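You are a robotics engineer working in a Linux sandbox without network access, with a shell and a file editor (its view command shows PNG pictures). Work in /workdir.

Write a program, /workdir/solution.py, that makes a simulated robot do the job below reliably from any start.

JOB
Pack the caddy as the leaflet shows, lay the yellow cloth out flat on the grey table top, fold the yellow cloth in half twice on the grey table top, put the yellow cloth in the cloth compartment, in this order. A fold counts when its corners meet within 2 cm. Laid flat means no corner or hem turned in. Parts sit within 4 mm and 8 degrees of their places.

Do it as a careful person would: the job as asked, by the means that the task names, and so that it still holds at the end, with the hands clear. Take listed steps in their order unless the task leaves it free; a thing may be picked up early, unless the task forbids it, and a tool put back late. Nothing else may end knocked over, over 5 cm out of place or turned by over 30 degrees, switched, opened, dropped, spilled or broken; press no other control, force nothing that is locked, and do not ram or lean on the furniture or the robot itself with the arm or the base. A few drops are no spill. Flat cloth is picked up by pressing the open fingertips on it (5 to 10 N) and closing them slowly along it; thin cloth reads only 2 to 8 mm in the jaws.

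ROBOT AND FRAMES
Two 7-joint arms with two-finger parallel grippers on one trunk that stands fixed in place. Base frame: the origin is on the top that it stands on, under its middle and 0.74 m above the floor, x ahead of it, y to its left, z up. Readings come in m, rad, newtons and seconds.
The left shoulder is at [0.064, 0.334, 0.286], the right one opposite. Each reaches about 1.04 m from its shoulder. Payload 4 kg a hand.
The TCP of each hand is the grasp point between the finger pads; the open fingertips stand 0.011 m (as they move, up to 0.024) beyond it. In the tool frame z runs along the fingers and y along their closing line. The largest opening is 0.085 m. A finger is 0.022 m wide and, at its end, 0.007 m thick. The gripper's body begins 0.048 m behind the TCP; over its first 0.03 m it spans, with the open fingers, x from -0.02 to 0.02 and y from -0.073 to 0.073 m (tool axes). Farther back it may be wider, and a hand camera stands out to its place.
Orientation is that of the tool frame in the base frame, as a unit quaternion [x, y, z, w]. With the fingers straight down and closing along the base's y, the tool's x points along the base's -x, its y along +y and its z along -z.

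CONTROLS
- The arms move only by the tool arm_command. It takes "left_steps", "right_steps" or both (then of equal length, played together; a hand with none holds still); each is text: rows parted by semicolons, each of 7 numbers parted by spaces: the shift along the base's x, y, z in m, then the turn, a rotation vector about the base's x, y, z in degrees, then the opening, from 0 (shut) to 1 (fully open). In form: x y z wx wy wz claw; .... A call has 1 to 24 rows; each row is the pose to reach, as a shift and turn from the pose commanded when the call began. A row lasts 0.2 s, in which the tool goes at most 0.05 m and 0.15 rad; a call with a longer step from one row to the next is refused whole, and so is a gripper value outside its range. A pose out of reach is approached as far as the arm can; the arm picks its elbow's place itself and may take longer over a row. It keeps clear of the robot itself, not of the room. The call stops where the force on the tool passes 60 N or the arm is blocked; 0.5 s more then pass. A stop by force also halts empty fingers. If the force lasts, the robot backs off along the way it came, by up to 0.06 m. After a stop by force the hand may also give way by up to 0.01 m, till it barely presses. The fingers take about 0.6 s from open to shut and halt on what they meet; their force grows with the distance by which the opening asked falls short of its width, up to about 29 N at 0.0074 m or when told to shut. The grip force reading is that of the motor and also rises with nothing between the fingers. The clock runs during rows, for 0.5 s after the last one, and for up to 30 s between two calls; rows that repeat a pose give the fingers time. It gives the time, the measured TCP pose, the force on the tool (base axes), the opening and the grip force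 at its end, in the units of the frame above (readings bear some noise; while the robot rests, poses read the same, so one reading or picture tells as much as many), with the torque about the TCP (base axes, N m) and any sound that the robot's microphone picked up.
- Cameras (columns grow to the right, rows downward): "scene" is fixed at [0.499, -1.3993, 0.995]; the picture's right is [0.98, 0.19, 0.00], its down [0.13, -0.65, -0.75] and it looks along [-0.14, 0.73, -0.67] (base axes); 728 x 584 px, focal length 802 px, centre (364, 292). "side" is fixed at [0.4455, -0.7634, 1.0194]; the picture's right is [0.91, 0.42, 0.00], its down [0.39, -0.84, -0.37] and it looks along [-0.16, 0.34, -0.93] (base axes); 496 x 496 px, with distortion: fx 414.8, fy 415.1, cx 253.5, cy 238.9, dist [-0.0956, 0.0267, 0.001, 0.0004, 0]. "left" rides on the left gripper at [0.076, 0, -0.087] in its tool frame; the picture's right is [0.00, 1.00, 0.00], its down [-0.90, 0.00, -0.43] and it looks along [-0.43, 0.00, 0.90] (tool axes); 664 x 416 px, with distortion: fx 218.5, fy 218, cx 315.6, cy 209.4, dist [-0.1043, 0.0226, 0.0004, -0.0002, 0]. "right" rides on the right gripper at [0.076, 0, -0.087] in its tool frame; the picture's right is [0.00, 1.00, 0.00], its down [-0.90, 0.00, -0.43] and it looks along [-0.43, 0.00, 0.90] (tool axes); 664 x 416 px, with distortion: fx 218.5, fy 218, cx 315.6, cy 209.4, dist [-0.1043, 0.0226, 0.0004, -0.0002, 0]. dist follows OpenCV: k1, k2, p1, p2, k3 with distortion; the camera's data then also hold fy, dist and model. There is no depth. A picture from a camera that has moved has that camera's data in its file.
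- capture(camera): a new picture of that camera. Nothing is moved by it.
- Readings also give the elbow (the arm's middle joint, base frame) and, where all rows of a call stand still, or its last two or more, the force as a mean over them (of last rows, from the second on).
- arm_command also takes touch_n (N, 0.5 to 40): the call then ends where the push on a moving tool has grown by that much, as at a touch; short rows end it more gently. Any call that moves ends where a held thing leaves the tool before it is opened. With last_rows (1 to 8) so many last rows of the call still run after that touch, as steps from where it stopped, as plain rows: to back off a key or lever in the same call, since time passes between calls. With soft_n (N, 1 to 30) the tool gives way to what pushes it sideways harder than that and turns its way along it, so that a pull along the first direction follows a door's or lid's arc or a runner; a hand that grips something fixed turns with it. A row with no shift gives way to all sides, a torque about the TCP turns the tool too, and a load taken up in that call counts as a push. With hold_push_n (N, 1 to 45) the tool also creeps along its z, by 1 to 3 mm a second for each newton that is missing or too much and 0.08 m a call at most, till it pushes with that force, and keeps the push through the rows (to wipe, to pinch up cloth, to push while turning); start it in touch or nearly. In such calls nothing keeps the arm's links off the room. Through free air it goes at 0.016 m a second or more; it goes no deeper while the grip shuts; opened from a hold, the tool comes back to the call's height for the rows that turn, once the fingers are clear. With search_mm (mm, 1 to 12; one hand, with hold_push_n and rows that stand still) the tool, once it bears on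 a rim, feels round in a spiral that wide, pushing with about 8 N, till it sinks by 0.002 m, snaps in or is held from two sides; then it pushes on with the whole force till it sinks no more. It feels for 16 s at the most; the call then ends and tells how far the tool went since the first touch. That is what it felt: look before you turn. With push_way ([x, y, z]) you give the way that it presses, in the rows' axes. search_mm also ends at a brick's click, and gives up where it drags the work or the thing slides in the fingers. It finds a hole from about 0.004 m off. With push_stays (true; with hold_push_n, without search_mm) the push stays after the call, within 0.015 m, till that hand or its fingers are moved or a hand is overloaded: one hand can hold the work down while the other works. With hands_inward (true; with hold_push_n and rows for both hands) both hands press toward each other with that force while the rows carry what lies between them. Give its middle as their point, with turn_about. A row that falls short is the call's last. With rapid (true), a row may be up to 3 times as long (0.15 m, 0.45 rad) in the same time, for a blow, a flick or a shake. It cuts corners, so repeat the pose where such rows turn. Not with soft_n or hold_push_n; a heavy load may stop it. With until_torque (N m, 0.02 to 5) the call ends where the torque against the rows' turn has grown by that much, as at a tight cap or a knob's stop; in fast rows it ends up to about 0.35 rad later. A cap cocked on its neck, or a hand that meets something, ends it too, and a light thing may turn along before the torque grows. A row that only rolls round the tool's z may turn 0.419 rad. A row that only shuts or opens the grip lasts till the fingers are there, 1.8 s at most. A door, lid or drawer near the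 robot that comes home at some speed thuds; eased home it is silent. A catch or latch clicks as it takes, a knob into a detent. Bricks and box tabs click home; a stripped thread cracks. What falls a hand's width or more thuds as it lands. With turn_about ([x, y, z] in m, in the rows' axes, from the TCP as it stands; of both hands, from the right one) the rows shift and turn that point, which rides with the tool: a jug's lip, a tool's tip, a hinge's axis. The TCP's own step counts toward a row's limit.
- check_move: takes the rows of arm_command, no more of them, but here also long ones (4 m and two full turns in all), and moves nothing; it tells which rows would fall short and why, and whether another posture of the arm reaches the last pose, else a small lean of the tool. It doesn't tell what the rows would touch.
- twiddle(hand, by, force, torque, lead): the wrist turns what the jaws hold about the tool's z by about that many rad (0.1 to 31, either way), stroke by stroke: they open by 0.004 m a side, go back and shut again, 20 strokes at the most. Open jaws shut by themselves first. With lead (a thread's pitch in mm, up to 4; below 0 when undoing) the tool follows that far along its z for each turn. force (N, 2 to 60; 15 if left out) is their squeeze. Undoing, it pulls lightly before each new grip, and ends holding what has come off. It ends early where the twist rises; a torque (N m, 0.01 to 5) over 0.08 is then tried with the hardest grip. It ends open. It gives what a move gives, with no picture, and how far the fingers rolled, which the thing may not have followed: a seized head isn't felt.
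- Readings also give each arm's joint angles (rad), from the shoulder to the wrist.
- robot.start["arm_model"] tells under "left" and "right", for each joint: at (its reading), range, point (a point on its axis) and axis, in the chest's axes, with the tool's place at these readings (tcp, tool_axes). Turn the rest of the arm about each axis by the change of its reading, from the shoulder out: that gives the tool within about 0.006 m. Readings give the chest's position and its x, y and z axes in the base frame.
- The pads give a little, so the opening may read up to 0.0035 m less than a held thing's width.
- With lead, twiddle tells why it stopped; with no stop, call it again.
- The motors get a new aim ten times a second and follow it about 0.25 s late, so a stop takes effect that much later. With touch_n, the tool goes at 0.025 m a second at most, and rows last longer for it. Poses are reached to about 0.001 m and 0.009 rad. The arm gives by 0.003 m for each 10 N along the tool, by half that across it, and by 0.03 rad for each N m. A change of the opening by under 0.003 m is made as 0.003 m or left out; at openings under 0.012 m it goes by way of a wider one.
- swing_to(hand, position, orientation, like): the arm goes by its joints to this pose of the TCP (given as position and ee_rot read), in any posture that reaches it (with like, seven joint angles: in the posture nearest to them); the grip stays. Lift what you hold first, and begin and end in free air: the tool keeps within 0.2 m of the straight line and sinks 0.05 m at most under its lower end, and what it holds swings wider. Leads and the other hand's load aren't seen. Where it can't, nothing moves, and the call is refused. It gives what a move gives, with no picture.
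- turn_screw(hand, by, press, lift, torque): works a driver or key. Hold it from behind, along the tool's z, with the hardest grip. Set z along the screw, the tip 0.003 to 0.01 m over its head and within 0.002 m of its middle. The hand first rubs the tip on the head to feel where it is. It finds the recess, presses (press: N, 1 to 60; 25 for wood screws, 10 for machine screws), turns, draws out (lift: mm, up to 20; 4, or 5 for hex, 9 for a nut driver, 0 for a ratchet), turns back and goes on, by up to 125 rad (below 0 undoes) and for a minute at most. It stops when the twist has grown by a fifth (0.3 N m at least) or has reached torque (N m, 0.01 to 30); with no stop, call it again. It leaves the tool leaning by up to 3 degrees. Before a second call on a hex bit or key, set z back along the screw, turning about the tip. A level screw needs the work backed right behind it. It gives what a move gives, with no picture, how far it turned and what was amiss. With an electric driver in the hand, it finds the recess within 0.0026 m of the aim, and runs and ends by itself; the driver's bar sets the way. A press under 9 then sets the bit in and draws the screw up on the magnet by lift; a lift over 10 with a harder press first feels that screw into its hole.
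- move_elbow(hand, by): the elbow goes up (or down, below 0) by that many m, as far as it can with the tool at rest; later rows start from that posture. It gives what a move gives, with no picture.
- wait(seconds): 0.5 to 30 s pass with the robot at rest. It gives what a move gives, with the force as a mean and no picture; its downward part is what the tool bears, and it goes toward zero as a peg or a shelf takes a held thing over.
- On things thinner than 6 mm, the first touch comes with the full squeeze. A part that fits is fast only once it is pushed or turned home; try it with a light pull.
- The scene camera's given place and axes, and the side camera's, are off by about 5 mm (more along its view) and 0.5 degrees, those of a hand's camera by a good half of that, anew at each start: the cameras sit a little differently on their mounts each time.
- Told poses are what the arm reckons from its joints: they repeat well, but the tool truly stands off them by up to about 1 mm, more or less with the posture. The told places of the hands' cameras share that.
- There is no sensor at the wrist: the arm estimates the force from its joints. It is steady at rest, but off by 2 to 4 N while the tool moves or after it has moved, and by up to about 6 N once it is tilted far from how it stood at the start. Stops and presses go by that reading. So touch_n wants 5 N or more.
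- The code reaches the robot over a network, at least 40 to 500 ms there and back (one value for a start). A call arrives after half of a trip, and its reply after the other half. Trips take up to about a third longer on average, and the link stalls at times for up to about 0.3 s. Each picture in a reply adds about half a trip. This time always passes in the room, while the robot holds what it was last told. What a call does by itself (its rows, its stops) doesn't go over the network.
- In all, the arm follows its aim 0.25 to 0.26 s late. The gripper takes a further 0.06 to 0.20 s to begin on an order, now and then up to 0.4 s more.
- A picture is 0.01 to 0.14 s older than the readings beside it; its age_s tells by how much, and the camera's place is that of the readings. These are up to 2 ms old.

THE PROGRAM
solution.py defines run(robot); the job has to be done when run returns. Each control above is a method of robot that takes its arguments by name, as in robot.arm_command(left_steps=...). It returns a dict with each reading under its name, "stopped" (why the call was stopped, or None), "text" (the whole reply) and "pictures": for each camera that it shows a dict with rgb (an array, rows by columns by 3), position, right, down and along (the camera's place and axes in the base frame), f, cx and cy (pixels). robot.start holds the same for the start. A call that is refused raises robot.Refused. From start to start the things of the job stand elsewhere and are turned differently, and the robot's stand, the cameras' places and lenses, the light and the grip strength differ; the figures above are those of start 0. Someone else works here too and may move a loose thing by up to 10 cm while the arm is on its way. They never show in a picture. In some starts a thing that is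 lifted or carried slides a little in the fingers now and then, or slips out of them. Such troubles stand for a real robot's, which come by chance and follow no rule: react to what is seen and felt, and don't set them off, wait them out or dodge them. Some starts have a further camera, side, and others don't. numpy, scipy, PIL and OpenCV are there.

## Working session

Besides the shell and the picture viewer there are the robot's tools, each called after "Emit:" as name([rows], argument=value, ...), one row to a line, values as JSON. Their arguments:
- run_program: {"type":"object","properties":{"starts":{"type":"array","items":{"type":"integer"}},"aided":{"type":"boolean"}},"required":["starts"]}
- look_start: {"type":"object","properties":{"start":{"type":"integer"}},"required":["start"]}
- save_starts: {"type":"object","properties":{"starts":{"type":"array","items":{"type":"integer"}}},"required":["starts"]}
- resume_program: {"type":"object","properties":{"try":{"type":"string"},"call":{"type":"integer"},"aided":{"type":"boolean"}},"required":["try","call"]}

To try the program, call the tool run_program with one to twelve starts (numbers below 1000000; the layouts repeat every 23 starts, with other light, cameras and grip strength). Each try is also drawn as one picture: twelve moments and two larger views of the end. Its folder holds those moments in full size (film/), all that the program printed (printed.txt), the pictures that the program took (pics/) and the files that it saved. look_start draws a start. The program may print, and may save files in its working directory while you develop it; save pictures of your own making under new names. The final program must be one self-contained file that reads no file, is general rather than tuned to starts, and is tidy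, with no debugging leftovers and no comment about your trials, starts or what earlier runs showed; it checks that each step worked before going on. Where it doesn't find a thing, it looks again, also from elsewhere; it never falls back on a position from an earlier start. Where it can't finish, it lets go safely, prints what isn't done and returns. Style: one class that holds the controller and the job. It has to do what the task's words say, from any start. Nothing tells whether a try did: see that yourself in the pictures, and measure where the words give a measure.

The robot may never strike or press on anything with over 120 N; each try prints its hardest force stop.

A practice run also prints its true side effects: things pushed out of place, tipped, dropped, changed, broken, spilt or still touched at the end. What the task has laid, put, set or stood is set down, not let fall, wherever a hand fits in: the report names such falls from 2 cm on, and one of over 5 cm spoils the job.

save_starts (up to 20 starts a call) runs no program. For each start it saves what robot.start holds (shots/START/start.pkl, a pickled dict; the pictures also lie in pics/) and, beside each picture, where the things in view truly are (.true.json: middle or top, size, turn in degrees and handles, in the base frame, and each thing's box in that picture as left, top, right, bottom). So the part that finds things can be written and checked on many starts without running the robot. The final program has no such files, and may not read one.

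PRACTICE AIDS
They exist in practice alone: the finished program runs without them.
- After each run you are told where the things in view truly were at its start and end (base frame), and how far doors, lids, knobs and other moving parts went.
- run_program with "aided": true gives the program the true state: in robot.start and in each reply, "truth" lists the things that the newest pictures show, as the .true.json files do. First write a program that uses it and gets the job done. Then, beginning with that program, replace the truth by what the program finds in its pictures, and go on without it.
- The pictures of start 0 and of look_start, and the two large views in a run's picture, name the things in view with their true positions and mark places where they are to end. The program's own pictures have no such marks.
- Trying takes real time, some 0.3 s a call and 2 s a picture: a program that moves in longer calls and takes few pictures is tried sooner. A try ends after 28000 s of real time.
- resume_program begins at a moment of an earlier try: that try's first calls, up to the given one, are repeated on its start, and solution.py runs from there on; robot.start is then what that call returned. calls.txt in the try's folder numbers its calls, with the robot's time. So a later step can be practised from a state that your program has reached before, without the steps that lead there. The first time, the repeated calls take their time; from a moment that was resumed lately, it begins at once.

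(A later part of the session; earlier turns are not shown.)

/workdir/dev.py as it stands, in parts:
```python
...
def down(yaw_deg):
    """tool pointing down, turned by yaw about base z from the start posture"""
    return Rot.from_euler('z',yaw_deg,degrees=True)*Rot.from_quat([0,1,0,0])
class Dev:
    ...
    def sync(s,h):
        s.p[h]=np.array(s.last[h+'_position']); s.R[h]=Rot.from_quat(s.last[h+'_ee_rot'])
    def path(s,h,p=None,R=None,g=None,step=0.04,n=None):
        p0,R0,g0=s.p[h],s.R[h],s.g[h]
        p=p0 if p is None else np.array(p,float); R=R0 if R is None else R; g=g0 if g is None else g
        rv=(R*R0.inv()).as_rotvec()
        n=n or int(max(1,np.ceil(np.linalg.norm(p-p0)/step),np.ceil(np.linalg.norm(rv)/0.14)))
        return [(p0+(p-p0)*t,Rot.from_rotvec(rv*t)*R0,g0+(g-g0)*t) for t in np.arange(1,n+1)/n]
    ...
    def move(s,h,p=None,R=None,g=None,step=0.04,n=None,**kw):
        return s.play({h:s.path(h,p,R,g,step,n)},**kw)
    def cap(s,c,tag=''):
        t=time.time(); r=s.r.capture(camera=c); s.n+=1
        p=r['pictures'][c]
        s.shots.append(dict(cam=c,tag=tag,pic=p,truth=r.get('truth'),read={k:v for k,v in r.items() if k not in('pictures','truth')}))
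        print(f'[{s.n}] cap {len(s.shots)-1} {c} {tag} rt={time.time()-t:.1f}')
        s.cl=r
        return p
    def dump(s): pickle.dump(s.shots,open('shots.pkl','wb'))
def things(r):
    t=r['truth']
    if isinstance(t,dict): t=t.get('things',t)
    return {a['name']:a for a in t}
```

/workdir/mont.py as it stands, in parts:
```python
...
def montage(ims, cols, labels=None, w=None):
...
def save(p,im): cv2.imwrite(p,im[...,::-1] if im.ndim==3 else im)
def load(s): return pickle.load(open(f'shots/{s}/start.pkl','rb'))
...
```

Emit:
run_program(starts=[0], aided=true)

```text
start 0: the program ran to its end; ended at 24 s after 22 calls; force stops 0; side effects: none; picture: runs/003_start0/film.png
truly, at the start (base frame, m): optics caddy middle [0.496, -0.417, 0.014], turned -46.0 degrees; air blower middle [0.439, -0.588, 0.049], turned -85.0 degrees; lens cleaner bottle middle [0.28, -0.409, 0.044], turned 97.0 degrees; swab tube middle [0.488, -0.771, 0.04], turned 165.0 degrees; lens brush middle [0.209, -0.511, 0.037], turned -151.0 degrees; magnifying loupe middle [0.202, -0.382, 0.022], turned -99.0 degrees; blue cover glass pot middle [0.564, -0.718, 0.018], turned -150.0 degrees; orange cover glass pot middle [0.505, -0.662, 0.018], turned 15.0 degrees; yellow cloth middle [0.158, -0.142, 0.018], its own corners [[0.085, -0.124, 0.001], [0.147, -0.155, 0.001], [0.286, -0.155, 0.001], [0.166, -0.186, 0.015]], 20% lying open; grey table top top [0.354, -0.212, 0.0], turned -45.0 degrees; cloth compartment top [0.453, -0.373, 0.006], turned -46.0 degrees; leaflet middle [0.647, -0.229, 0.133], turned -47.0 degrees
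truly, at the end (base frame, m): optics caddy middle [0.496, -0.417, 0.014], turned -46.0 degrees; air blower middle [0.439, -0.588, 0.049], turned -85.0 degrees; lens cleaner bottle middle [0.28, -0.409, 0.044], turned 97.0 degrees; swab tube middle [0.488, -0.771, 0.04], turned 165.0 degrees; lens brush middle [0.209, -0.511, 0.037], turned -151.0 degrees; magnifying loupe middle [0.202, -0.382, 0.022], turned -99.0 degrees; blue cover glass pot middle [0.564, -0.718, 0.018], turned -150.0 degrees; orange cover glass pot middle [0.505, -0.662, 0.018], turned 15.0 degrees; yellow cloth middle [0.158, -0.142, 0.018], its own corners [[0.085, -0.124, 0.001], [0.147, -0.155, 0.001], [0.286, -0.155, 0.001], [0.166, -0.186, 0.015]], 20% lying open; grey table top top [0.354, -0.212, 0.0], turned -45.0 degrees; cloth compartment top [0.453, -0.373, 0.006], turned -46.0 degrees; leaflet middle [0.647, -0.229, 0.133], turned -47.0 degrees
ght_ee_rot': [0.0, 1.0, 0.0, 0.0], 'right_wrist_force': [2.5, -0.6, 0.2], 'right_ft_torque': [0.1, 0.33, -0.11], 'right_width': 0.0853, 'right_grip_force': 0.1, 'right_joint angles': [-0.656, 0.152, -0.003, 1.716, 0.0, 1.274, -2.489], 'right_elbow': [0.1068, -0.3728, 0.702], "right joints allow a turn about the tool's z of": [0.524, -6.283], 'chest position': [-0.0, 0.0, 0.2859], 'chest axes': [[1.0, 0.0, 0.0], [0.0, 1.0, 0.0], [0.0, 0.0, 1.0]]}
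[2] cap 0 right  rt=1.5
taken
[3] t=4.7 rt=2.0 right p=[0.5299, -0.4905, 0.2503] err=[-0.1 -0.5  0.3] aerr=0.2 F=[1.5, -1.0, -1.5] w=0.0853 gf=0.0 q=[-0.461, 0.504, -0.209, 1.388, 0.106, 1.264, -2.108] stop=None pics=[]
[4] cap 1 right 45 0.25 rt=1.5
[5] t=6.9 rt=2.3 right p=[0.5302, -0.4906, 0.1404] err=[ 0.2 -0.6  0.4] aerr=0.1 F=[0.8, -1.8, -0.6] w=0.0853 gf=0.1 q=[-0.461, 0.621, -0.202, 1.574, 0.141, 0.96, -2.143] stop=None pics=[]
[6] cap 2 right 45 0.14 rt=1.8
[7] t=11.2 rt=4.5 right p=[0.5295, -0.4903, 0.2494] err=[-0.5 -0.3 -0.6] aerr=0.3 F=[0.3, -2.4, -1.1] w=0.0853 gf=0.2 q=[0.304, 0.698, 1.178, 1.424, -0.642, 1.442, -3.056] stop=None pics=[]
[8] cap 3 right -45 0.25 rt=1.6
[9] t=13.5 rt=2.1 right p=[0.5306, -0.4899, 0.1404] err=[0.6 0.1 0.4] aerr=0.1 F=[2.0, -2.1, -1.3] w=0.0853 gf=0.1 q=[0.302, 0.853, 1.148, 1.602, -0.813, 1.237, -2.92] stop=None pics=[]
[10] cap 4 right -45 0.14 rt=1.7
[11] t=15.1 rt=1.8 right p=[0.5303, -0.4902, 0.1637] err=[  0.3  -0.2 -86.3] aerr=70.7 F=[0.8, -2.5, -0.4] w=0.0853 gf=0.0 q=[0.393, 1.1, 1.602, 1.578, -1.096, 1.592, -3.065] stop=None pics=[]
[12] cap 5 right -135 0.25 rt=1.5
[13] t=16.2 rt=1.1 right p=[0.5302, -0.4902, 0.1638] err=[ 0.2 -0.2 23.8] aerr=70.7 F=[0.9, -2.4, -0.4] w=0.0853 gf=0.0 q=[0.391, 1.098, 1.6, 1.578, -1.096, 1.592, -3.063] stop=None pics=[]
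[14] cap 6 right -135 0.14 rt=1.4
[15] cap 7 scene  rt=1.4
[16] cap 8 side  rt=1.1
[17] t=19.4 rt=2.9 right p=[0.4497, -0.4494, 0.2998] err=[-0.3  0.6 -0.2] aerr=0.3 F=[2.0, -1.1, -0.4] w=0.0853 gf=0.1 q=[0.632, 0.684, 1.662, 1.623, -0.682, 1.585, -2.096] stop=None pics=[]
[18] t=21.2 rt=1.9 left p=[0.2996, 0.0498, 0.3] err=[-0.4 -0.2  0. ] aerr=0.3 F=[-0.7, 0.2, 0.4] w=0.0853 gf=0.1 q=[0.843, 0.159, -0.021, 1.707, 0.005, 1.271, 2.278] stop=None pics=[]
[19] cap 9 left  rt=1.8
[20] t=23.5 rt=2.1 left p=[0.2496, -0.1002, 0.2498] err=[-0.4 -0.2 -0.2] aerr=0.2 F=[-0.1, 0.0, -0.5] w=0.0853 gf=0.1 q=[1.016, 0.44, -0.204, 1.492, 0.091, 1.216, 2.695] stop=None pics=[]
[21] cap 10 left  rt=1.9
[22] cap 11 scene  rt=1.4
```

```bash
cd /workdir; ls -R runs/003_start0 | head -70; head -c 5000 runs/003_start0/printed.txt; cat runs/003_start0/calls.txt | head; python3 -c "
from mont import *
S=pickle.load(open('runs/003_start0/shots.pkl','rb'))
save('v/a.png',montage([s['pic']['rgb'] for s in S if s['cam'] in('left','right')],3))
"
```

```text
runs/003_start0:
calls.txt
film
film.png
pics
printed.txt
shots.pkl
solution.py

runs/003_start0/film:
00_0s.png
01_7s.png
02_7s.png
03_13s.png
04_13s.png
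05_17s.png
06_17s.png
07_23s.png
08_23s.png
09_24s.png
10_24s.png
11_24s.png

runs/003_start0/pics:
000_left.json
000_left.png
000_right.json
000_right.png
000_scene.json
000_scene.png
000_side.json
000_side.png
002_right.json
002_right.png
004_right.json
004_right.png
007_right.json
007_right.png
009_right.json
009_right.png
012_right.json
012_right.png
014_right.json
014_right.png
016_right.json
016_right.png
017_scene.json
017_scene.png
018_side.json
018_side.png
021_left.json
021_left.png
024_left.json
024_left.png
025_scene.json
025_scene.png
/workdir/runs/003_start0 ['Refused', 'start']
[{'name': 'optics caddy', 'centre': [0.496, -0.417, 0.014], 'size': [0.316, 0.204, 0.028], 'yaw': -46.0, 'tilt': 0, 'foot_top_z': [0.0, 0.028]}, {'name': 'air blower', 'centre': [0.439, -0.588, 0.049], 'size': [0.048, 0.048, 0.098], 'yaw': -85.0, 'tilt': 0, 'foot_top_z': [0.0, 0.098]}, {'name': 'lens cleaner bottle', 'centre': [0.28, -0.409, 0.044], 'size': [0.034, 0.034, 0.088], 'yaw': 97.0, 'tilt': 0, 'foot_top_z': [0.0, 0.088]}, {'name': 'swab tube', 'centre': [0.488, -0.771, 0.04], 'size': [0.029, 0.029, 0.08], 'yaw': 165.0, 'tilt': 0, 'foot_top_z': [0.0, 0.08]}, {'name': 'lens brush', 'centre': [0.209, -0.511, 0.037], 'size': [0.022, 0.022, 0.074], 'yaw': -151.0, 'tilt': 0, 'foot_top_z': [0.0, 0.074]}, {'name': 'magnifying loupe', 'centre': [0.202, -0.382, 0.022], 'size': [0.037, 0.037, 0.044], 'yaw': -99.0, 'tilt': 0, 'foot_top_z': [0.0, 0.044]}, {'name': 'blue cover glass pot', 'centre': [0.564, -0.718, 0.018], 'size': [0.041, 0.041, 0.036], 'yaw': -150.0, 'tilt': 0, 'foot_top_z': [0.0, 0.036]}, {'name': 'orange cover glass pot', 'centre': [0.505, -0.662, 0.018], 'size': [0.041, 0.041, 0.036], 'yaw': 15.0, 'tilt': 0, 'foot_top_z': [0.0, 0.036]}, {'name': 'yellow cloth', 'centre':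 [0.158, -0.142, 0.018], 'corners': [[0.073, -0.114, 0.036], [0.247, -0.227, 0.001], [0.286, -0.155, 0.001], [0.109, -0.077, 0.014]], 'top_z': 0.066, 'own_corners': [[0.085, -0.124, 0.001], [0.147, -0.155, 0.001], [0.286, -0.155, 0.001], [0.166, -0.186, 0.015]], 'lies_open': 0.2}, {'name': 'grey table top', 'top': [0.354, -0.212, 0.0], 'size': [1.284, 0.684], 'yaw': -45.0}, {'name': 'cloth compartment', 'top': [0.453, -0.373, 0.006], 'size': [0.184, 0.196], 'yaw': -46.0}, {'name': 'leaflet', 'centre': [0.647, -0.229, 0.133], 'size': [0.42, 0.193, 0.265], 'yaw': -47.0, 'tilt': 0, 'foot_top_z': [0.0, 0.265]}]
[1] t=2.6 rt=2.8 right p=[0.3499, -0.5508, 0.3002] err=[-0.1 -0.8  0.2] aerr=0.0 F=[2.5, -0.6, 0.2] w=0.0853 gf=0.1 q=[-0.656, 0.152, -0.003, 1.716, 0.0, 1.274, -2.489] stop=None pics=[]
time: 2.6
left_position: [0.4535, -0.0753, 0.3425]
left_ee_rot: [0.0, 1.0, 0.0, 0.001]
left_wrist_force: [0.1, 0.0, -0.2]
left_ft_torque: [0.0, 0.01, 0.03]
left_width: 0.0853
left_grip_force: 0.1
left_joint angles: [0.817, 0.641, 0.049, 0.84, -0.03, 1.662, 2.36]
left_elbow: [0.2361, 0.15, 0.623]
right_position: [0.3499, -0.5508, 0.3002]
right_ee_rot: [0.0, 1.0, 0.0, 0.0]
right_wrist_force: [2.5, -0.6, 0.2]
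right_ft_torque: [0.1, 0.33, -0.11]
right_width: 0.0853
right_grip_force: 0.1
right_joint angles: [-0.656, 0.152, -0.003, 1.716, 0.0, 1.274, -2.489]
right_elbow: [0.1068, -0.3728, 0.702]
right joints allow a turn about the tool's z of: [0.524, -6.283]
chest position: [-0.0, 0.0, 0.2859]
chest axes: [[1.0, 0.0, 0.0], [0.0, 1.0, 0.0], [0.0, 0.0, 1.0]]
{'stopped': None, 'time': 2.6, 'left_position': [0.4535, -0.0753, 0.3425], 'left_ee_rot': [0.0, 1.0, 0.0, 0.001], 'left_wrist_force': [0.1, 0.0, -0.2], 'left_ft_torque': [0.0, 0.01, 0.03], 'left_width': 0.0853, 'left_grip_force': 0.1, 'left_joint angles': [0.817, 0.641, 0.049, 0.84, -0.03, 1.662, 2.36], 'left_elbow': [0.2361, 0.15, 0.623], 'right_position': [0.3499, -0.5508, 0.3002], 'right_ee_rot': [0.0, 1.0, 0.0, 0.0], 'right_wrist_force': [2.5, -0.6, 0.2], 'right_ft_torque': [0.1, 0.33, -0.11], 'right_width': 0.0853, 'right_grip_force': 0.1, 'right_joint angles': [-0.656, 0.152, -0.003, 1.716, 0.0, 1.274, -2.489], 'right_elbow': [0.1068, -0.3728, 0.702], "right joints allow a turn about the tool's z of": [0.524, -6.283], 'chest position': [-0.0, 0.0, 0.2859], 'chest axes': [[1.0, 0.0, 0.0], [0.0, 1.0, 0.0], [0.0, 0.0, 1.0]]}
[2] cap 0 right  rt=1.5
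taken
[3] t=4.7 rt=2.0 right p=[0.5299, -0.4905, 0.2503] err=[-0.1 -0.5  0.3] aerr=0.2 F=[1.5, -1.0, -1.5] w=0.0853 gf=0.0 q=[-0.461, 0.504, -0.209, 1.388, 0.106, 1.264, -2.108] stop=None pics=[]
[4] cap 1 right 45 0.25 rt=1.5
[5] t=6.9 rt=2.3 right p=[0.5302, -0.4906, 0.1404] err=[ 0.2 -0.6  0.4] aerr=0.1 F=[0.8, -1.8, -0.6] w=0.0853 gf=0.1 q=[-0.461, 0.621, -0.202, 1.574, 0.141, 0.96, -2.143] stop=None pics=[]
[6] cap 2 right 45 0.14 rt=1.8
[7] t=11.2 rt=4.5 right p=[0.5295, -0.4903, 0.2494] err=[-0.5 -0.3 -0.6] aerr=0.3 F=[0.3, -2.4, -1.1] w=0.0853 gf=0.2 q=[0.304, 0.698, 1.178, 1.424, -0.642, 1.442, -3.056] stop=None pics=[]
[8] cap 3 right -45 0.25 rt=1.6
[9] t=13.5 rt=2.1 right p=[0.5306, -0.4899, 0.1404] err=[0.6 0.1 0.4] aerr=0.1 F=[2.0, -2.1, -1.3] w=0.0853 gf=0.1 q=[0.302, 0.853, 1.148, 1.602, -0.813, 1.237, -2.92] stop=None pics=[]
[10] cap 4 right -45 0.14 rt=1.7
[11] t=15.1 rt=1.8 right p=[0.5303, -0.4902, 0.1637] err=[  0.3  -0.2 -86.3] aerr=70.7 F=[0.8, -2.5, -0.4] w=0.0853 gf=0.0 q=[0.393, 1.1, 1.602, 1.578, -1.096, 1.592, -3.065] stop=None pics=[]
[12] cap 5 right -135 0.25 rt=1.5
[13] t=16.2 rt=1.1 right p=[0.5302, -0.4902, 0.1638] err=[ 0.2 -0.2 23.8] aerr=70.7 F=[0.9, -2.4, -0.4] w=0.0853 gf=0.0 q=[0.391, 1.098, 1.6, 1.578, -1.096, 1.592, -3.063] stop=None pics=[]
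[14] cap 6 right1 2.6 s arm_command
2 2.7 s capture
3 4.7 s arm_command
4 4.8 s capture
5 6.9 s arm_command
6 7.0 s capture
7 11.2 s arm_command
8 11.4 s capture
9 13.5 s arm_command
10 13.6 s capture
```

View /workdir/v/a.png

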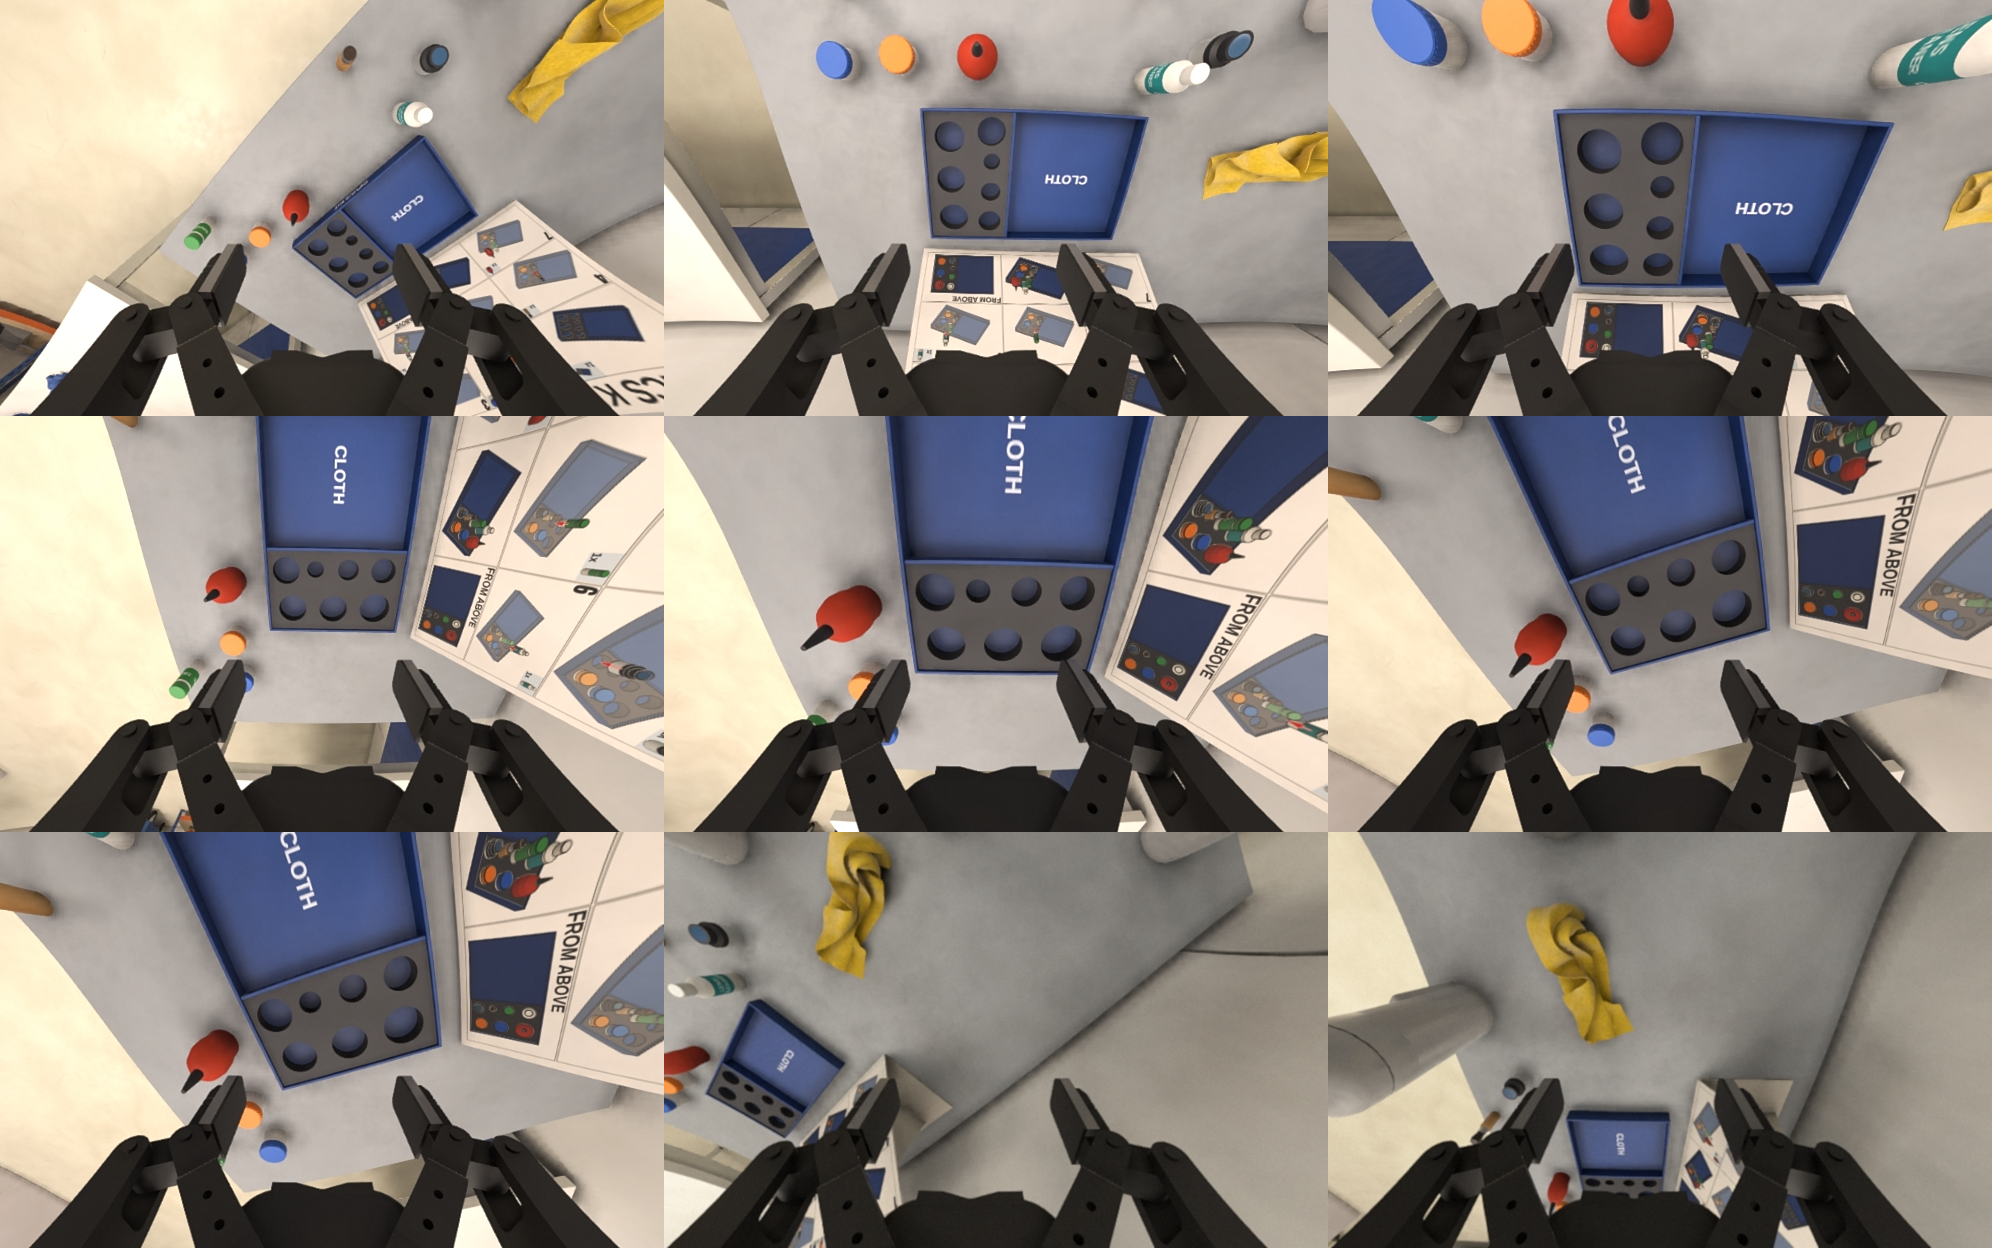

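View /workdir/runs/003_start0/film.png

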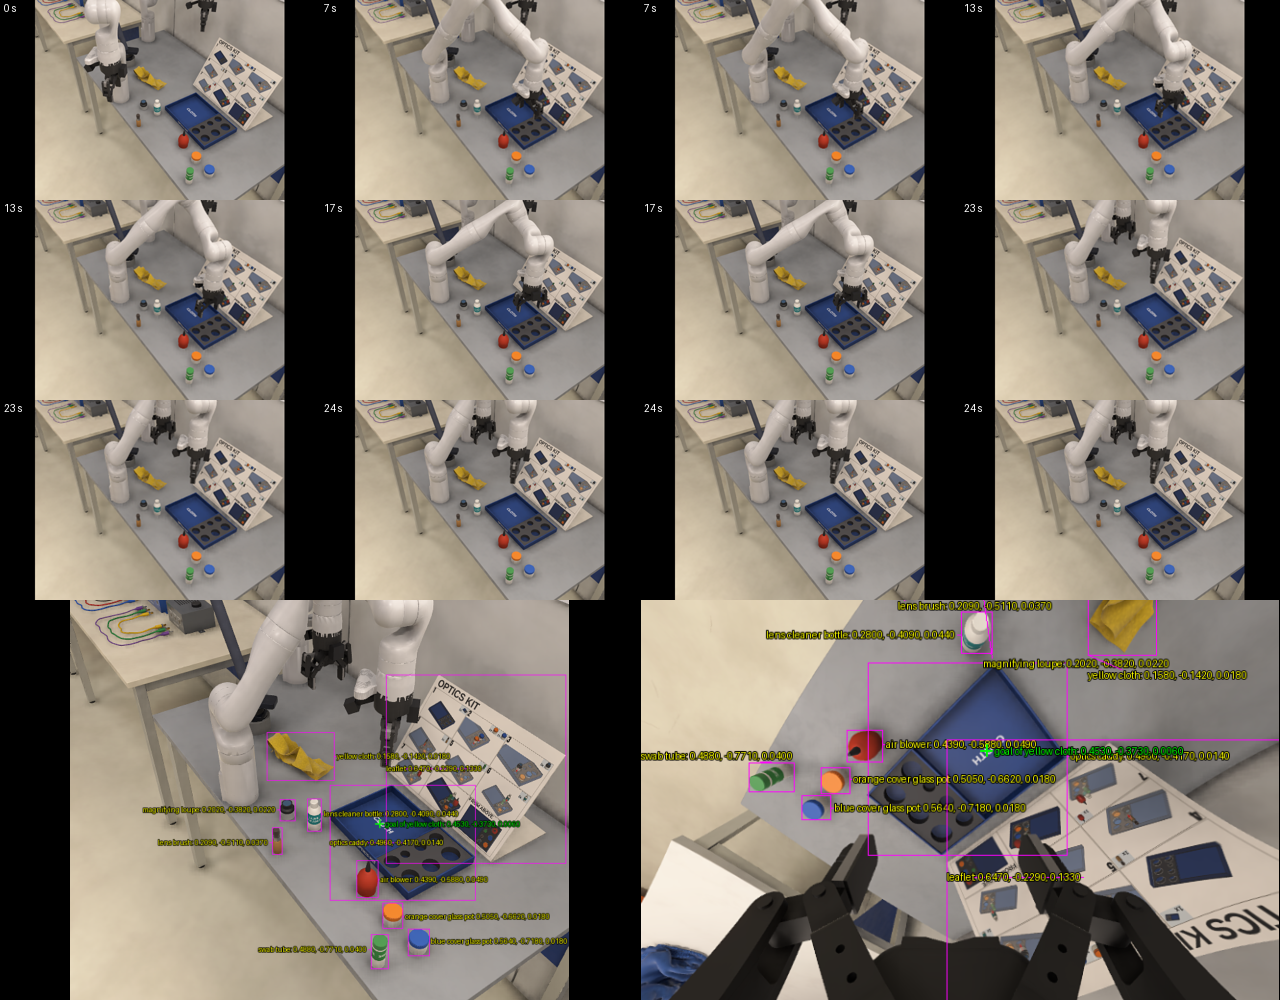

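```bash
cd /workdir; cat >> dev.py <<'E'
def ext(w):
    s=-0.094+w/2/0.0571
    return 0.024-0.0571*(1-np.sqrt(1-s*s))
def cloth(d,c='side',tag=''):
    d.cap(c,tag); t=things(d.cl).get('yellow cloth')
    print('   cloth',t)
    return t
def pinch(d,h,xy,yaw,w=0.03,push=7,zt=0.0):
    R=down(yaw)
    d.move(h,[xy[0],xy[1],0.12],R,w/0.085)
    d.move(h,[xy[0],xy[1],zt+ext(w)+0.006])
    d.move(h,[xy[0],xy[1],zt+ext(w)-0.01],step=0.003,touch_n=5)
    d.sync(h)
    d.move(h,g=0,n=10,hold_push_n=push)
E
cat > solution.py <<'E'
import sys, os
sys.path.insert(0,'/workdir')
from dev import *
def run(robot):
    d=Dev(robot); T=things(robot.start)
    C=np.array(T['yellow cloth']['own_corners']); m=np.array(T['yellow cloth']['centre'])
    c=C[2]; v=m-c; v[2]=0; v/=np.linalg.norm(v)
    d.move('right',[0.3,-0.6,0.33],down(45))
    d.move('left',[0.3,-0.05,0.33],down(0))
    p=c+v*0.015
    pinch(d,'left',p,0)
    d.cap('left');cloth(d,'scene')
    d.move('left',[p[0],p[1],0.1]); d.cap('left');cloth(d,'scene')
    d.move('left',[0.22,-0.1,0.3]); d.cap('left');cloth(d,'scene')
    d.move('left',[0.22,-0.1,0.48]); d.cap('left');cloth(d,'scene')
    d.move('left',[0.22,-0.1,0.48],n=10); cloth(d,'scene')
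    d.move('left',[0.2,-0.2,0.45]); 
    d.move('left',[0.2,-0.18,0.38]); 
    d.move('left',[0.22,0.22,0.04],step=0.02); cloth(d,'scene')
    d.move('left',g=0.5,n=3)
    d.move('left',[0.22,0.22,0.2]); 
    d.move('left',[0.25,0.02,0.3],down(45)); d.cap('left'); cloth(d,'scene');cloth(d,'side')
    d.dump()
E
cat > show.py <<'E'
import sys
from mont import *
run=sys.argv[1]; S=pickle.load(open(f'runs/{run}/shots.pkl','rb'))
cols=int(sys.argv[2]) if len(sys.argv)>2 else 4
idx=[int(a) for a in sys.argv[3].split(',')] if len(sys.argv)>3 else range(len(S))
def fit(im,W=600,H=440):
    k=min(W/im.shape[1],H/im.shape[0]); return cv2.resize(im,None,fx=k,fy=k,interpolation=cv2.INTER_AREA)
save('v/a.png',montage([fit(S[i]['pic']['rgb']) for i in idx],cols,[f"{i} {S[i]['tag']}" for i in idx],w=min(1800,600*cols)))
E
```

```text
(no output)
```

Emit:
run_program(starts=[0,3], aided=true)

```text
start 0: the program ran to its end; ended at 38 s after 30 calls; force stops 0; side effects: none; picture: runs/004_start0/film.png
truly, at the start (base frame, m): optics caddy middle [0.496, -0.417, 0.014], turned -46.0 degrees; air blower middle [0.439, -0.588, 0.049], turned -85.0 degrees; lens cleaner bottle middle [0.28, -0.409, 0.044], turned 97.0 degrees; swab tube middle [0.488, -0.771, 0.04], turned 165.0 degrees; lens brush middle [0.209, -0.511, 0.037], turned -151.0 degrees; magnifying loupe middle [0.202, -0.382, 0.022], turned -99.0 degrees; blue cover glass pot middle [0.564, -0.718, 0.018], turned -150.0 degrees; orange cover glass pot middle [0.505, -0.662, 0.018], turned 15.0 degrees; yellow cloth middle [0.158, -0.142, 0.018], its own corners [[0.085, -0.124, 0.001], [0.147, -0.155, 0.001], [0.286, -0.155, 0.001], [0.166, -0.186, 0.015]], 20% lying open; grey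 table top top [0.354, -0.212, 0.0], turned -45.0 degrees; cloth compartment top [0.453, -0.373, 0.006], turned -46.0 degrees; leaflet middle [0.647, -0.229, 0.133], turned -47.0 degrees
truly, at the end (base frame, m): optics caddy middle [0.496, -0.417, 0.014], turned -46.0 degrees; air blower middle [0.439, -0.588, 0.049], turned -85.0 degrees; lens cleaner bottle middle [0.28, -0.409, 0.044], turned 97.0 degrees; swab tube middle [0.488, -0.771, 0.04], turned 165.0 degrees; lens brush middle [0.209, -0.511, 0.037], turned -151.0 degrees; magnifying loupe middle [0.202, -0.382, 0.022], turned -99.0 degrees; blue cover glass pot middle [0.564, -0.718, 0.018], turned -150.0 degrees; orange cover glass pot middle [0.505, -0.662, 0.018], turned 15.0 degrees; yellow cloth middle [0.16, -0.141, 0.018], its own corners [[0.085, -0.124, 0.001], [0.147, -0.156, 0.001], [0.283, -0.145, 0.001], [0.17, -0.187, 0.013]], 20% lying open; grey table top top [0.354, -0.212, 0.0], turned -45.0 degrees; cloth compartment top [0.453, -0.373, 0.006], turned -46.0 degrees
'own_corners': [[0.085, -0.124, 0.001], [0.147, -0.156, 0.001], [0.283, -0.145, 0.001], [0.17, -0.187, 0.013]], 'lies_open': 0.2}
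[20] t=22.1 rt=1.6 left p=[0.1992, -0.1978, 0.4453] err=[-0.8  2.2 -4.7] aerr=0.6 F=[-0.9, -0.6, 0.5] w=0.0 gf=23.1 q=[1.297, 0.695, -0.059, 0.396, 0.04, 2.056, 1.822] stop=None pics=[]
[21] t=23.3 rt=1.5 left p=[0.1998, -0.178, 0.3756] err=[-0.2  2.  -4.4] aerr=0.3 F=[0.2, -0.8, -0.6] w=0.0 gf=23.5 q=[1.283, 0.536, -0.035, 0.916, 0.016, 1.689, 1.834] stop=None pics=[]
[22] t=29.6 rt=7.6 left p=[0.2181, 0.1769, 0.0735] err=[ 0.3  1.3 -4.3] aerr=0.3 F=[-0.1, -1.3, 0.0] w=0.0 gf=23.0 q=[0.449, 0.354, -0.391, 2.527, 0.44, 0.312, 1.908] stop=None pics=[]
[23] t=30.9 rt=2.1 left p=[0.2179, 0.1786, 0.0718] err=[ -2.1 -41.4  31.8] aerr=0.3 F=[-0.3, 0.4, 0.3] w=0.0 gf=23.7 q=[0.255, 0.408, -0.637, 2.527, 0.719, 0.365, 1.607] stop=None pics=[]
[24] cap 9 scene  rt=1.4
   cloth {'name': 'yellow cloth', 'centre': [0.16, -0.141, 0.018], 'corners': [[0.073, -0.115, 0.035], [0.255, -0.22, 0.001], [0.283, -0.145, 0.001], [0.108, -0.076, 0.015]], 'top_z': 0.064, 'own_corners': [[0.085, -0.124, 0.001], [0.147, -0.156, 0.001], [0.283, -0.145, 0.001], [0.17, -0.187, 0.013]], 'lies_open': 0.2}
[25] t=33.2 rt=2.1 left p=[0.2178, 0.1786, 0.0718] err=[-0.1  0.   0. ] aerr=0.0 F=[-0.2, 0.4, 0.3] w=0.0429 gf=0.1 q=[0.255, 0.408, -0.635, 2.527, 0.719, 0.365, 1.609] stop=None pics=[]
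[26] t=35.7 rt=2.6 left p=[0.2199, 0.2199, 0.2002] err=[-0.1 -0.1  0.2] aerr=0.2 F=[0.4, -1.2, -0.5] w=0.0429 gf=0.0 q=[-0.59, -0.225, -0.953, 2.34, -0.229, 0.944, 2.93] stop=None pics=[]
[27] t=37.6 rt=2.0 left p=[0.25, 0.0194, 0.2996] err=[ 0.  -0.6 -0.4] aerr=0.6 F=[-0.5, -1.1, -1.9] w=0.0429 gf=0.0 q=[-1.15, -0.548, -1.56, 1.688, -0.541, 1.478, 2.0] stop=None pics=[]
[28] cap 10 left  rt=1.9
[29] cap 11 scene  rt=1.4
   cloth {'name': 'yellow cloth', 'centre': [0.16, -0.141, 0.018], 'corners': [[0.073, -0.115, 0.035], [0.255, -0.22, 0.001], [0.283, -0.145, 0.001], [0.108, -0.076, 0.015]], 'top_z': 0.064, 'own_corners': [[0.085, -0.124, 0.001], [0.147, -0.156, 0.001], [0.283, -0.145, 0.001], [0.17, -0.187, 0.013]], 'lies_open': 0.2}
[30] cap 12 side  rt=1.3
   cloth {'name': 'yellow cloth', 'centre': [0.16, -0.141, 0.018], 'corners': [[0.073, -0.115, 0.035], [0.255, -0.22, 0.001], [0.283, -0.145, 0.001], [0.108, -0.076, 0.015]], 'top_z': 0.064, 'own_corners': [[0.085, -0.124, 0.001], [0.147, -0.156, 0.001], [0.283, -0.145, 0.001], [0.17, -0.187, 0.013]], 'lies_open': 0.2}

start 3: the program ran to its end; ended at 44 s after 30 calls; force stops 0; side effects: none; picture: runs/004_start3/film.png
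truly, at the start (base frame, m): optics caddy middle [0.528, -0.461, 0.014], turned -39.0 degrees; air blower middle [0.582, -0.714, 0.049], turned -143.0 degrees; lens cleaner bottle middle [0.425, -0.621, 0.044], turned 12.0 degrees; swab tube middle [0.269, -0.511, 0.04], turned 87.0 degrees; lens brush middle [0.515, -0.684, 0.037], turned 127.0 degrees; magnifying loupe middle [0.445, -0.691, 0.022], turned 52.0 degrees; blue cover glass pot middle [0.202, -0.368, 0.018], turned 156.0 degrees; orange cover glass pot middle [0.312, -0.554, 0.018], turned 126.0 degrees; yellow cloth middle [0.17, -0.186, 0.019], its own corners [[0.081, -0.141, 0.001], [0.176, -0.189, 0.001], [0.301, -0.207, 0.001], [0.15, -0.268, 0.001]], 23% lying open; grey table top top [0.354, -0.212, 0.0], turned -45.0 degrees; cloth compartment top [0.48, -0.422, 0.006], turned -39.0 degrees; leaflet middle [0.624, -0.158, 0.133], turned -44.0 degrees
truly, at the end (base frame, m): optics caddy middle [0.528, -0.461, 0.014], turned -39.0 degrees; air blower middle [0.582, -0.714, 0.049], turned -143.0 degrees; lens cleaner bottle middle [0.425, -0.621, 0.044], turned 12.0 degrees; swab tube middle [0.269, -0.511, 0.04], turned 87.0 degrees; lens brush middle [0.515, -0.684, 0.037], turned 127.0 degrees; magnifying loupe middle [0.445, -0.691, 0.022], turned 52.0 degrees; blue cover glass pot middle [0.202, -0.368, 0.018], turned 156.0 degrees; orange cover glass pot middle [0.312, -0.554, 0.018], turned 126.0 degrees; yellow cloth middle [0.197, 0.014, 0.009], its own corners [[0.201, -0.174, 0.004], [0.21, 0.019, 0.001], [0.216, 0.206, 0.001], [0.168, -0.029, 0.001]], 47% lying open; grey table top top [0.354, -0.212, 0.0], turned -45.0 degrees; cloth compartment top [0.48, -0.422, 0.006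], turned -39.0 degrees
corners': [[0.161, -0.145, 0.095], [0.258, -0.089, 0.235], [0.238, -0.098, 0.452], [0.158, -0.087, 0.199]], 'lies_open': 0.14}
[20] t=26.7 rt=4.9 left p=[0.199, -0.1983, 0.4456] err=[-1.   1.7 -4.4] aerr=0.3 F=[0.3, -0.4, -0.6] w=0.0016 gf=43.2 q=[1.293, 0.688, -0.075, 0.408, 0.054, 2.046, 1.813] stop=None pics=[]
[21] t=28.0 rt=4.3 left p=[0.199, -0.1779, 0.3758] err=[-1.   2.1 -4.2] aerr=0.2 F=[0.6, -0.6, -1.7] w=0.0016 gf=42.8 q=[1.278, 0.534, -0.047, 0.92, 0.023, 1.684, 1.826] stop=None pics=[]
[22] t=34.4 rt=25.0 left p=[0.2168, 0.1773, 0.0738] err=[-1.   1.7 -4. ] aerr=0.3 F=[-0.5, -0.4, -0.1] w=0.0016 gf=42.3 q=[0.478, 0.347, -0.356, 2.531, 0.401, 0.307, 1.939] stop=None pics=[]
[23] t=35.8 rt=5.5 left p=[0.218, 0.1785, 0.0724] err=[ -2.  -41.5  32.4] aerr=0.3 F=[0.8, -0.9, -0.8] w=0.0016 gf=42.7 q=[0.318, 0.387, -0.557, 2.529, 0.632, 0.342, 1.696] stop=None pics=[]
[24] cap 9 scene  rt=2.2
   cloth {'name': 'yellow cloth', 'centre': [0.197, 0.014, 0.013], 'corners': [[0.201, -0.174, 0.004], [0.281, -0.101, 0.011], [0.236, 0.179, 0.048], [0.184, 0.171, 0.047]], 'top_z': 0.058, 'own_corners': [[0.201, -0.174, 0.004], [0.21, 0.019, 0.001], [0.236, 0.179, 0.048], [0.168, -0.029, 0.001]], 'lies_open': 0.46}
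[25] t=38.3 rt=4.9 left p=[0.218, 0.1785, 0.0725] err=[0.  0.  0.1] aerr=0.0 F=[0.6, -1.0, -0.5] w=0.0428 gf=0.1 q=[0.318, 0.386, -0.555, 2.529, 0.632, 0.342, 1.696] stop=None pics=[]
[26] t=40.4 rt=2.4 left p=[0.2195, 0.22, 0.2004] err=[-0.5  0.   0.4] aerr=0.2 F=[0.2, 0.0, 0.2] w=0.0428 gf=0.0 q=[-0.393, -0.182, -0.822, 2.344, -0.168, 0.927, 2.82] stop=None pics=[]
[27] t=42.6 rt=2.4 left p=[0.249, 0.0202, 0.2994] err=[-1.   0.2 -0.6] aerr=0.4 F=[0.4, -0.7, -0.3] w=0.0428 gf=0.1 q=[-1.147, -0.494, -1.614, 1.696, -0.497, 1.438, 1.958] stop=None pics=[]
[28] cap 10 left  rt=2.1
[29] cap 11 scene  rt=1.7
   cloth {'name': 'yellow cloth', 'centre': [0.197, 0.014, 0.009], 'corners': [[0.201, -0.174, 0.004], [0.281, -0.101, 0.01], [0.216, 0.206, 0.001], [0.177, 0.18, 0.008]], 'top_z': 0.039, 'own_corners': [[0.201, -0.174, 0.004], [0.21, 0.019, 0.001], [0.216, 0.206, 0.001], [0.168, -0.029, 0.001]], 'lies_open': 0.47}
[30] cap 12 side  rt=1.5
   cloth {'name': 'yellow cloth', 'centre': [0.197, 0.014, 0.009], 'corners': [[0.201, -0.174, 0.004], [0.281, -0.101, 0.01], [0.216, 0.206, 0.001], [0.177, 0.18, 0.008]], 'top_z': 0.039, 'own_corners': [[0.201, -0.174, 0.004], [0.21, 0.019, 0.001], [0.216, 0.206, 0.001], [0.168, -0.029, 0.001]], 'lies_open': 0.47}
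```

```bash
cd /workdir; ls -lt --time-style=full-iso runs | head -4; r=$(ls -t runs | grep start0$ | head -1); cat runs/$r/printed.txt | cut -c1-330; python3 show.py $r 4
```

```text
total 12
drwxr-xr-x 4 agent agent 4096 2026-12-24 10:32:06.368380685 +0000 004_start3
drwxr-xr-x 4 agent agent 4096 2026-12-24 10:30:58.384377817 +0000 004_start0
drwxr-xr-x 4 agent agent 4096 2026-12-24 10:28:09.056370675 +0000 003_start0
[1] t=1.8 rt=2.1 right p=[0.3007, -0.5998, 0.3303] err=[0.7 0.2 0.3] aerr=0.3 F=[2.6, -0.5, 0.6] w=0.0853 gf=0.0 q=[-0.824, 0.129, 0.021, 1.644, 0.002, 1.37, -1.51] stop=None pics=[]
[2] t=3.4 rt=2.0 left p=[0.2996, -0.0497, 0.3305] err=[-0.4  0.3  0.5] aerr=0.2 F=[0.5, 0.1, -0.1] w=0.0853 gf=0.0 q=[0.986, 0.332, -0.028, 1.377, 0.01, 1.429, 2.128] stop=None pics=[]
[3] t=5.3 rt=2.2 left p=[0.2708, -0.1536, 0.1193] err=[-0.3 -0.1 -0.7] aerr=0.3 F=[0.1, 0.5, -0.6] w=0.0305 gf=0.1 q=[1.154, 0.696, -0.012, 1.484, 0.016, 0.962, 1.969] stop=None pics=[]
[4] t=6.6 rt=2.7 left p=[0.2713, -0.1534, 0.0288] err=[ 0.2  0.1 -0.4] aerr=0.3 F=[-0.2, -0.9, -1.0] w=0.0305 gf=0.0 q=[1.155, 0.836, -0.003, 1.553, 0.01, 0.75, 1.972] stop=None pics=[]
[5] t=8.1 rt=4.0 left p=[0.2711, -0.1537, 0.0252] err=[ 0.  -0.2 12. ] aerr=0.3 F=[-0.4, -0.3, 0.7] w=0.0305 gf=0.0 q=[1.154, 0.843, -0.007, 1.555, 0.014, 0.74, 1.972] stop=stopped in row 4 (left hand): the force on the tool changed by as much as was asked; the commanded pose now lies on the row's line, as far along as the tool 
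[6] t=11.1 rt=10.9 left p=[0.2716, -0.155, 0.0253] err=[ 0.5 -1.3  0.1] aerr=0.6 F=[-0.8, 0.2, 7.9] w=0.0 gf=23.9 q=[1.145, 0.845, -0.017, 1.548, 0.014, 0.745, 1.981] stop=None pics=[]
[7] cap 0 left  rt=2.7
[8] cap 1 scene  rt=2.1
   cloth {'name': 'yellow cloth', 'centre': [0.16, -0.141, 0.018], 'corners': [[0.073, -0.115, 0.035], [0.257, -0.219, 0.001], [0.284, -0.154, 0.0], [0.108, -0.076, 0.015]], 'top_z': 0.064, 'own_corners': [[0.085, -0.124, 0.001], [0.147, -0.156, 0.001], [0.284, -0.154, 0.0], [0.171, -0.187, 0.013]], 'lies_open': 0.19}
[9] t=12.7 rt=3.6 left p=[0.2708, -0.1519, 0.0947] err=[-0.3  1.6 -5.3] aerr=0.3 F=[-0.3, 0.4, -1.2] w=0.0 gf=23.2 q=[1.133, 0.73, -0.037, 1.511, 0.028, 0.902, 1.967] stop=None pics=[]
[10] cap 2 left  rt=1.5
[11] cap 3 scene  rt=1.5
   cloth {'name': 'yellow cloth', 'centre': [0.16, -0.141, 0.018], 'corners': [[0.073, -0.115, 0.035], [0.255, -0.22, 0.001], [0.283, -0.145, 0.001], [0.108, -0.076, 0.015]], 'top_z': 0.064, 'own_corners': [[0.085, -0.124, 0.001], [0.147, -0.156, 0.001], [0.283, -0.145, 0.001], [0.17, -0.187, 0.013]], 'lies_open': 0.2}
[12] t=15.3 rt=2.2 left p=[0.2191, -0.0981, 0.2954] err=[-0.9  1.9 -4.6] aerr=0.3 F=[0.5, -1.1, -0.6] w=0.0 gf=23.3 q=[1.166, 0.37, -0.065, 1.436, 0.023, 1.337, 1.913] stop=None pics=[]
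[13] cap 4 left  rt=1.4
[14] cap 5 scene  rt=1.3
   cloth {'name': 'yellow cloth', 'centre': [0.16, -0.141, 0.018], 'corners': [[0.073, -0.115, 0.035], [0.255, -0.22, 0.001], [0.283, -0.145, 0.001], [0.108, -0.076, 0.015]], 'top_z': 0.064, 'own_corners': [[0.085, -0.124, 0.001], [0.147, -0.156, 0.001], [0.283, -0.145, 0.001], [0.17, -0.187, 0.013]], 'lies_open': 0.2}
[15] t=17.5 rt=1.9 left p=[0.2196, -0.0977, 0.4758] err=[-0.4  2.3 -4.2] aerr=0.3 F=[0.4, -0.4, -0.5] w=0.0 gf=23.0 q=[1.183, 0.398, -0.051, 0.81, 0.017, 1.934, 1.922] stop=None pics=[]
[16] cap 6 left  rt=1.4
[17] cap 7 scene  rt=1.3
   cloth {'name': 'yellow cloth', 'centre': [0.16, -0.141, 0.018], 'corners': [[0.073, -0.115, 0.035], [0.255, -0.22, 0.001], [0.283, -0.145, 0.001], [0.108, -0.076, 0.015]], 'top_z': 0.064, 'own_corners': [[0.085, -0.124, 0.001], [0.147, -0.156, 0.001], [0.283, -0.145, 0.001], [0.17, -0.187, 0.013]], 'lies_open': 0.2}
[18] t=20.6 rt=2.6 left p=[0.2198, -0.0979, 0.4753] err=[-0.2  2.1 -4.7] aerr=0.4 F=[0.2, -0.6, -0.4] w=0.0 gf=23.1 q=[1.183, 0.401, -0.051, 0.808, 0.019, 1.936, 1.922] stop=None pics=[]
[19] cap 8 scene  rt=1.4
   cloth {'name': 'yellow cloth', 'centre': [0.16, -0.141, 0.018], 'corners': [[0.073, -0.115, 0.035], [0.255, -0.22, 0.001], [0.283, -0.145, 0.001], [0.108, -0.076, 0.015]], 'top_z': 0.064, 'own_corners': [[0.085, -0.124, 0.001], [0.147, -0.156, 0.001], [0.283, -0.145, 0.001], [0.17, -0.187, 0.013]], 'lies_open': 0.2}
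[20] t=22.1 rt=1.6 left p=[0.1992, -0.1978, 0.4453] err=[-0.8  2.2 -4.7] aerr=0.6 F=[-0.9, -0.6, 0.5] w=0.0 gf=23.1 q=[1.297, 0.695, -0.059, 0.396, 0.04, 2.056, 1.822] stop=None pics=[]
[21] t=23.3 rt=1.5 left p=[0.1998, -0.178, 0.3756] err=[-0.2  2.  -4.4] aerr=0.3 F=[0.2, -0.8, -0.6] w=0.0 gf=23.5 q=[1.283, 0.536, -0.035, 0.916, 0.016, 1.689, 1.834] stop=None pics=[]
[22] t=29.6 rt=7.6 left p=[0.2181, 0.1769, 0.0735] err=[ 0.3  1.3 -4.3] aerr=0.3 F=[-0.1, -1.3, 0.0] w=0.0 gf=23.0 q=[0.449, 0.354, -0.391, 2.527, 0.44, 0.312, 1.908] stop=None pics=[]
[23] t=30.9 rt=2.1 left p=[0.2179, 0.1786, 0.0718] err=[ -2.1 -41.4  31.8] aerr=0.3 F=[-0.3, 0.4, 0.3] w=0.0 gf=23.7 q=[0.255, 0.408, -0.637, 2.527, 0.719, 0.365, 1.607] stop=None pics=[]
[24] cap 9 scene  rt=1.4
   cloth {'name': 'yellow cloth', 'centre': [0.16, -0.141, 0.018], 'corners': [[0.073, -0.115, 0.035], [0.255, -0.22, 0.001], [0.283, -0.145, 0.001], [0.108, -0.076, 0.015]], 'top_z': 0.064, 'own_corners': [[0.085, -0.124, 0.001], [0.147, -0.156, 0.001], [0.283, -0.145, 0.001], [0.17, -0.187, 0.013]], 'lies_open': 0.2}
[25] t=33.2 rt=2.1 left p=[0.2178, 0.1786, 0.0718] err=[-0.1  0.   0. ] aerr=0.0 F=[-0.2, 0.4, 0.3] w=0.0429 gf=0.1 q=[0.255, 0.408, -0.635, 2.527, 0.719, 0.365, 1.609] stop=None pics=[]
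[26] t=35.7 rt=2.6 left p=[0.2199, 0.2199, 0.2002] err=[-0.1 -0.1  0.2] aerr=0.2 F=[0.4, -1.2, -0.5] w=0.0429 gf=0.0 q=[-0.59, -0.225, -0.953, 2.34, -0.229, 0.944, 2.93] stop=None pics=[]
[27] t=37.6 rt=2.0 left p=[0.25, 0.0194, 0.2996] err=[ 0.  -0.6 -0.4] aerr=0.6 F=[-0.5, -1.1, -1.9] w=0.0429 gf=0.0 q=[-1.15, -0.548, -1.56, 1.688, -0.541, 1.478, 2.0] stop=None pics=[]
[28] cap 10 left  rt=1.9
[29] cap 11 scene  rt=1.4
   cloth {'name': 'yellow cloth', 'centre': [0.16, -0.141, 0.018], 'corners': [[0.073, -0.115, 0.035], [0.255, -0.22, 0.001], [0.283, -0.145, 0.001], [0.108, -0.076, 0.015]], 'top_z': 0.064, 'own_corners': [[0.085, -0.124, 0.001], [0.147, -0.156, 0.001], [0.283, -0.145, 0.001], [0.17, -0.187, 0.013]], 'lies_open': 0.2}
[30] cap 12 side  rt=1.3
   cloth {'name': 'yellow cloth', 'centre': [0.16, -0.141, 0.018], 'corners': [[0.073, -0.115, 0.035], [0.255, -0.22, 0.001], [0.283, -0.145, 0.001], [0.108, -0.076, 0.015]], 'top_z': 0.064, 'own_corners': [[0.085, -0.124, 0.001], [0.147, -0.156, 0.001], [0.283, -0.145, 0.001], [0.17, -0.187, 0.013]], 'lies_open': 0.2}
```

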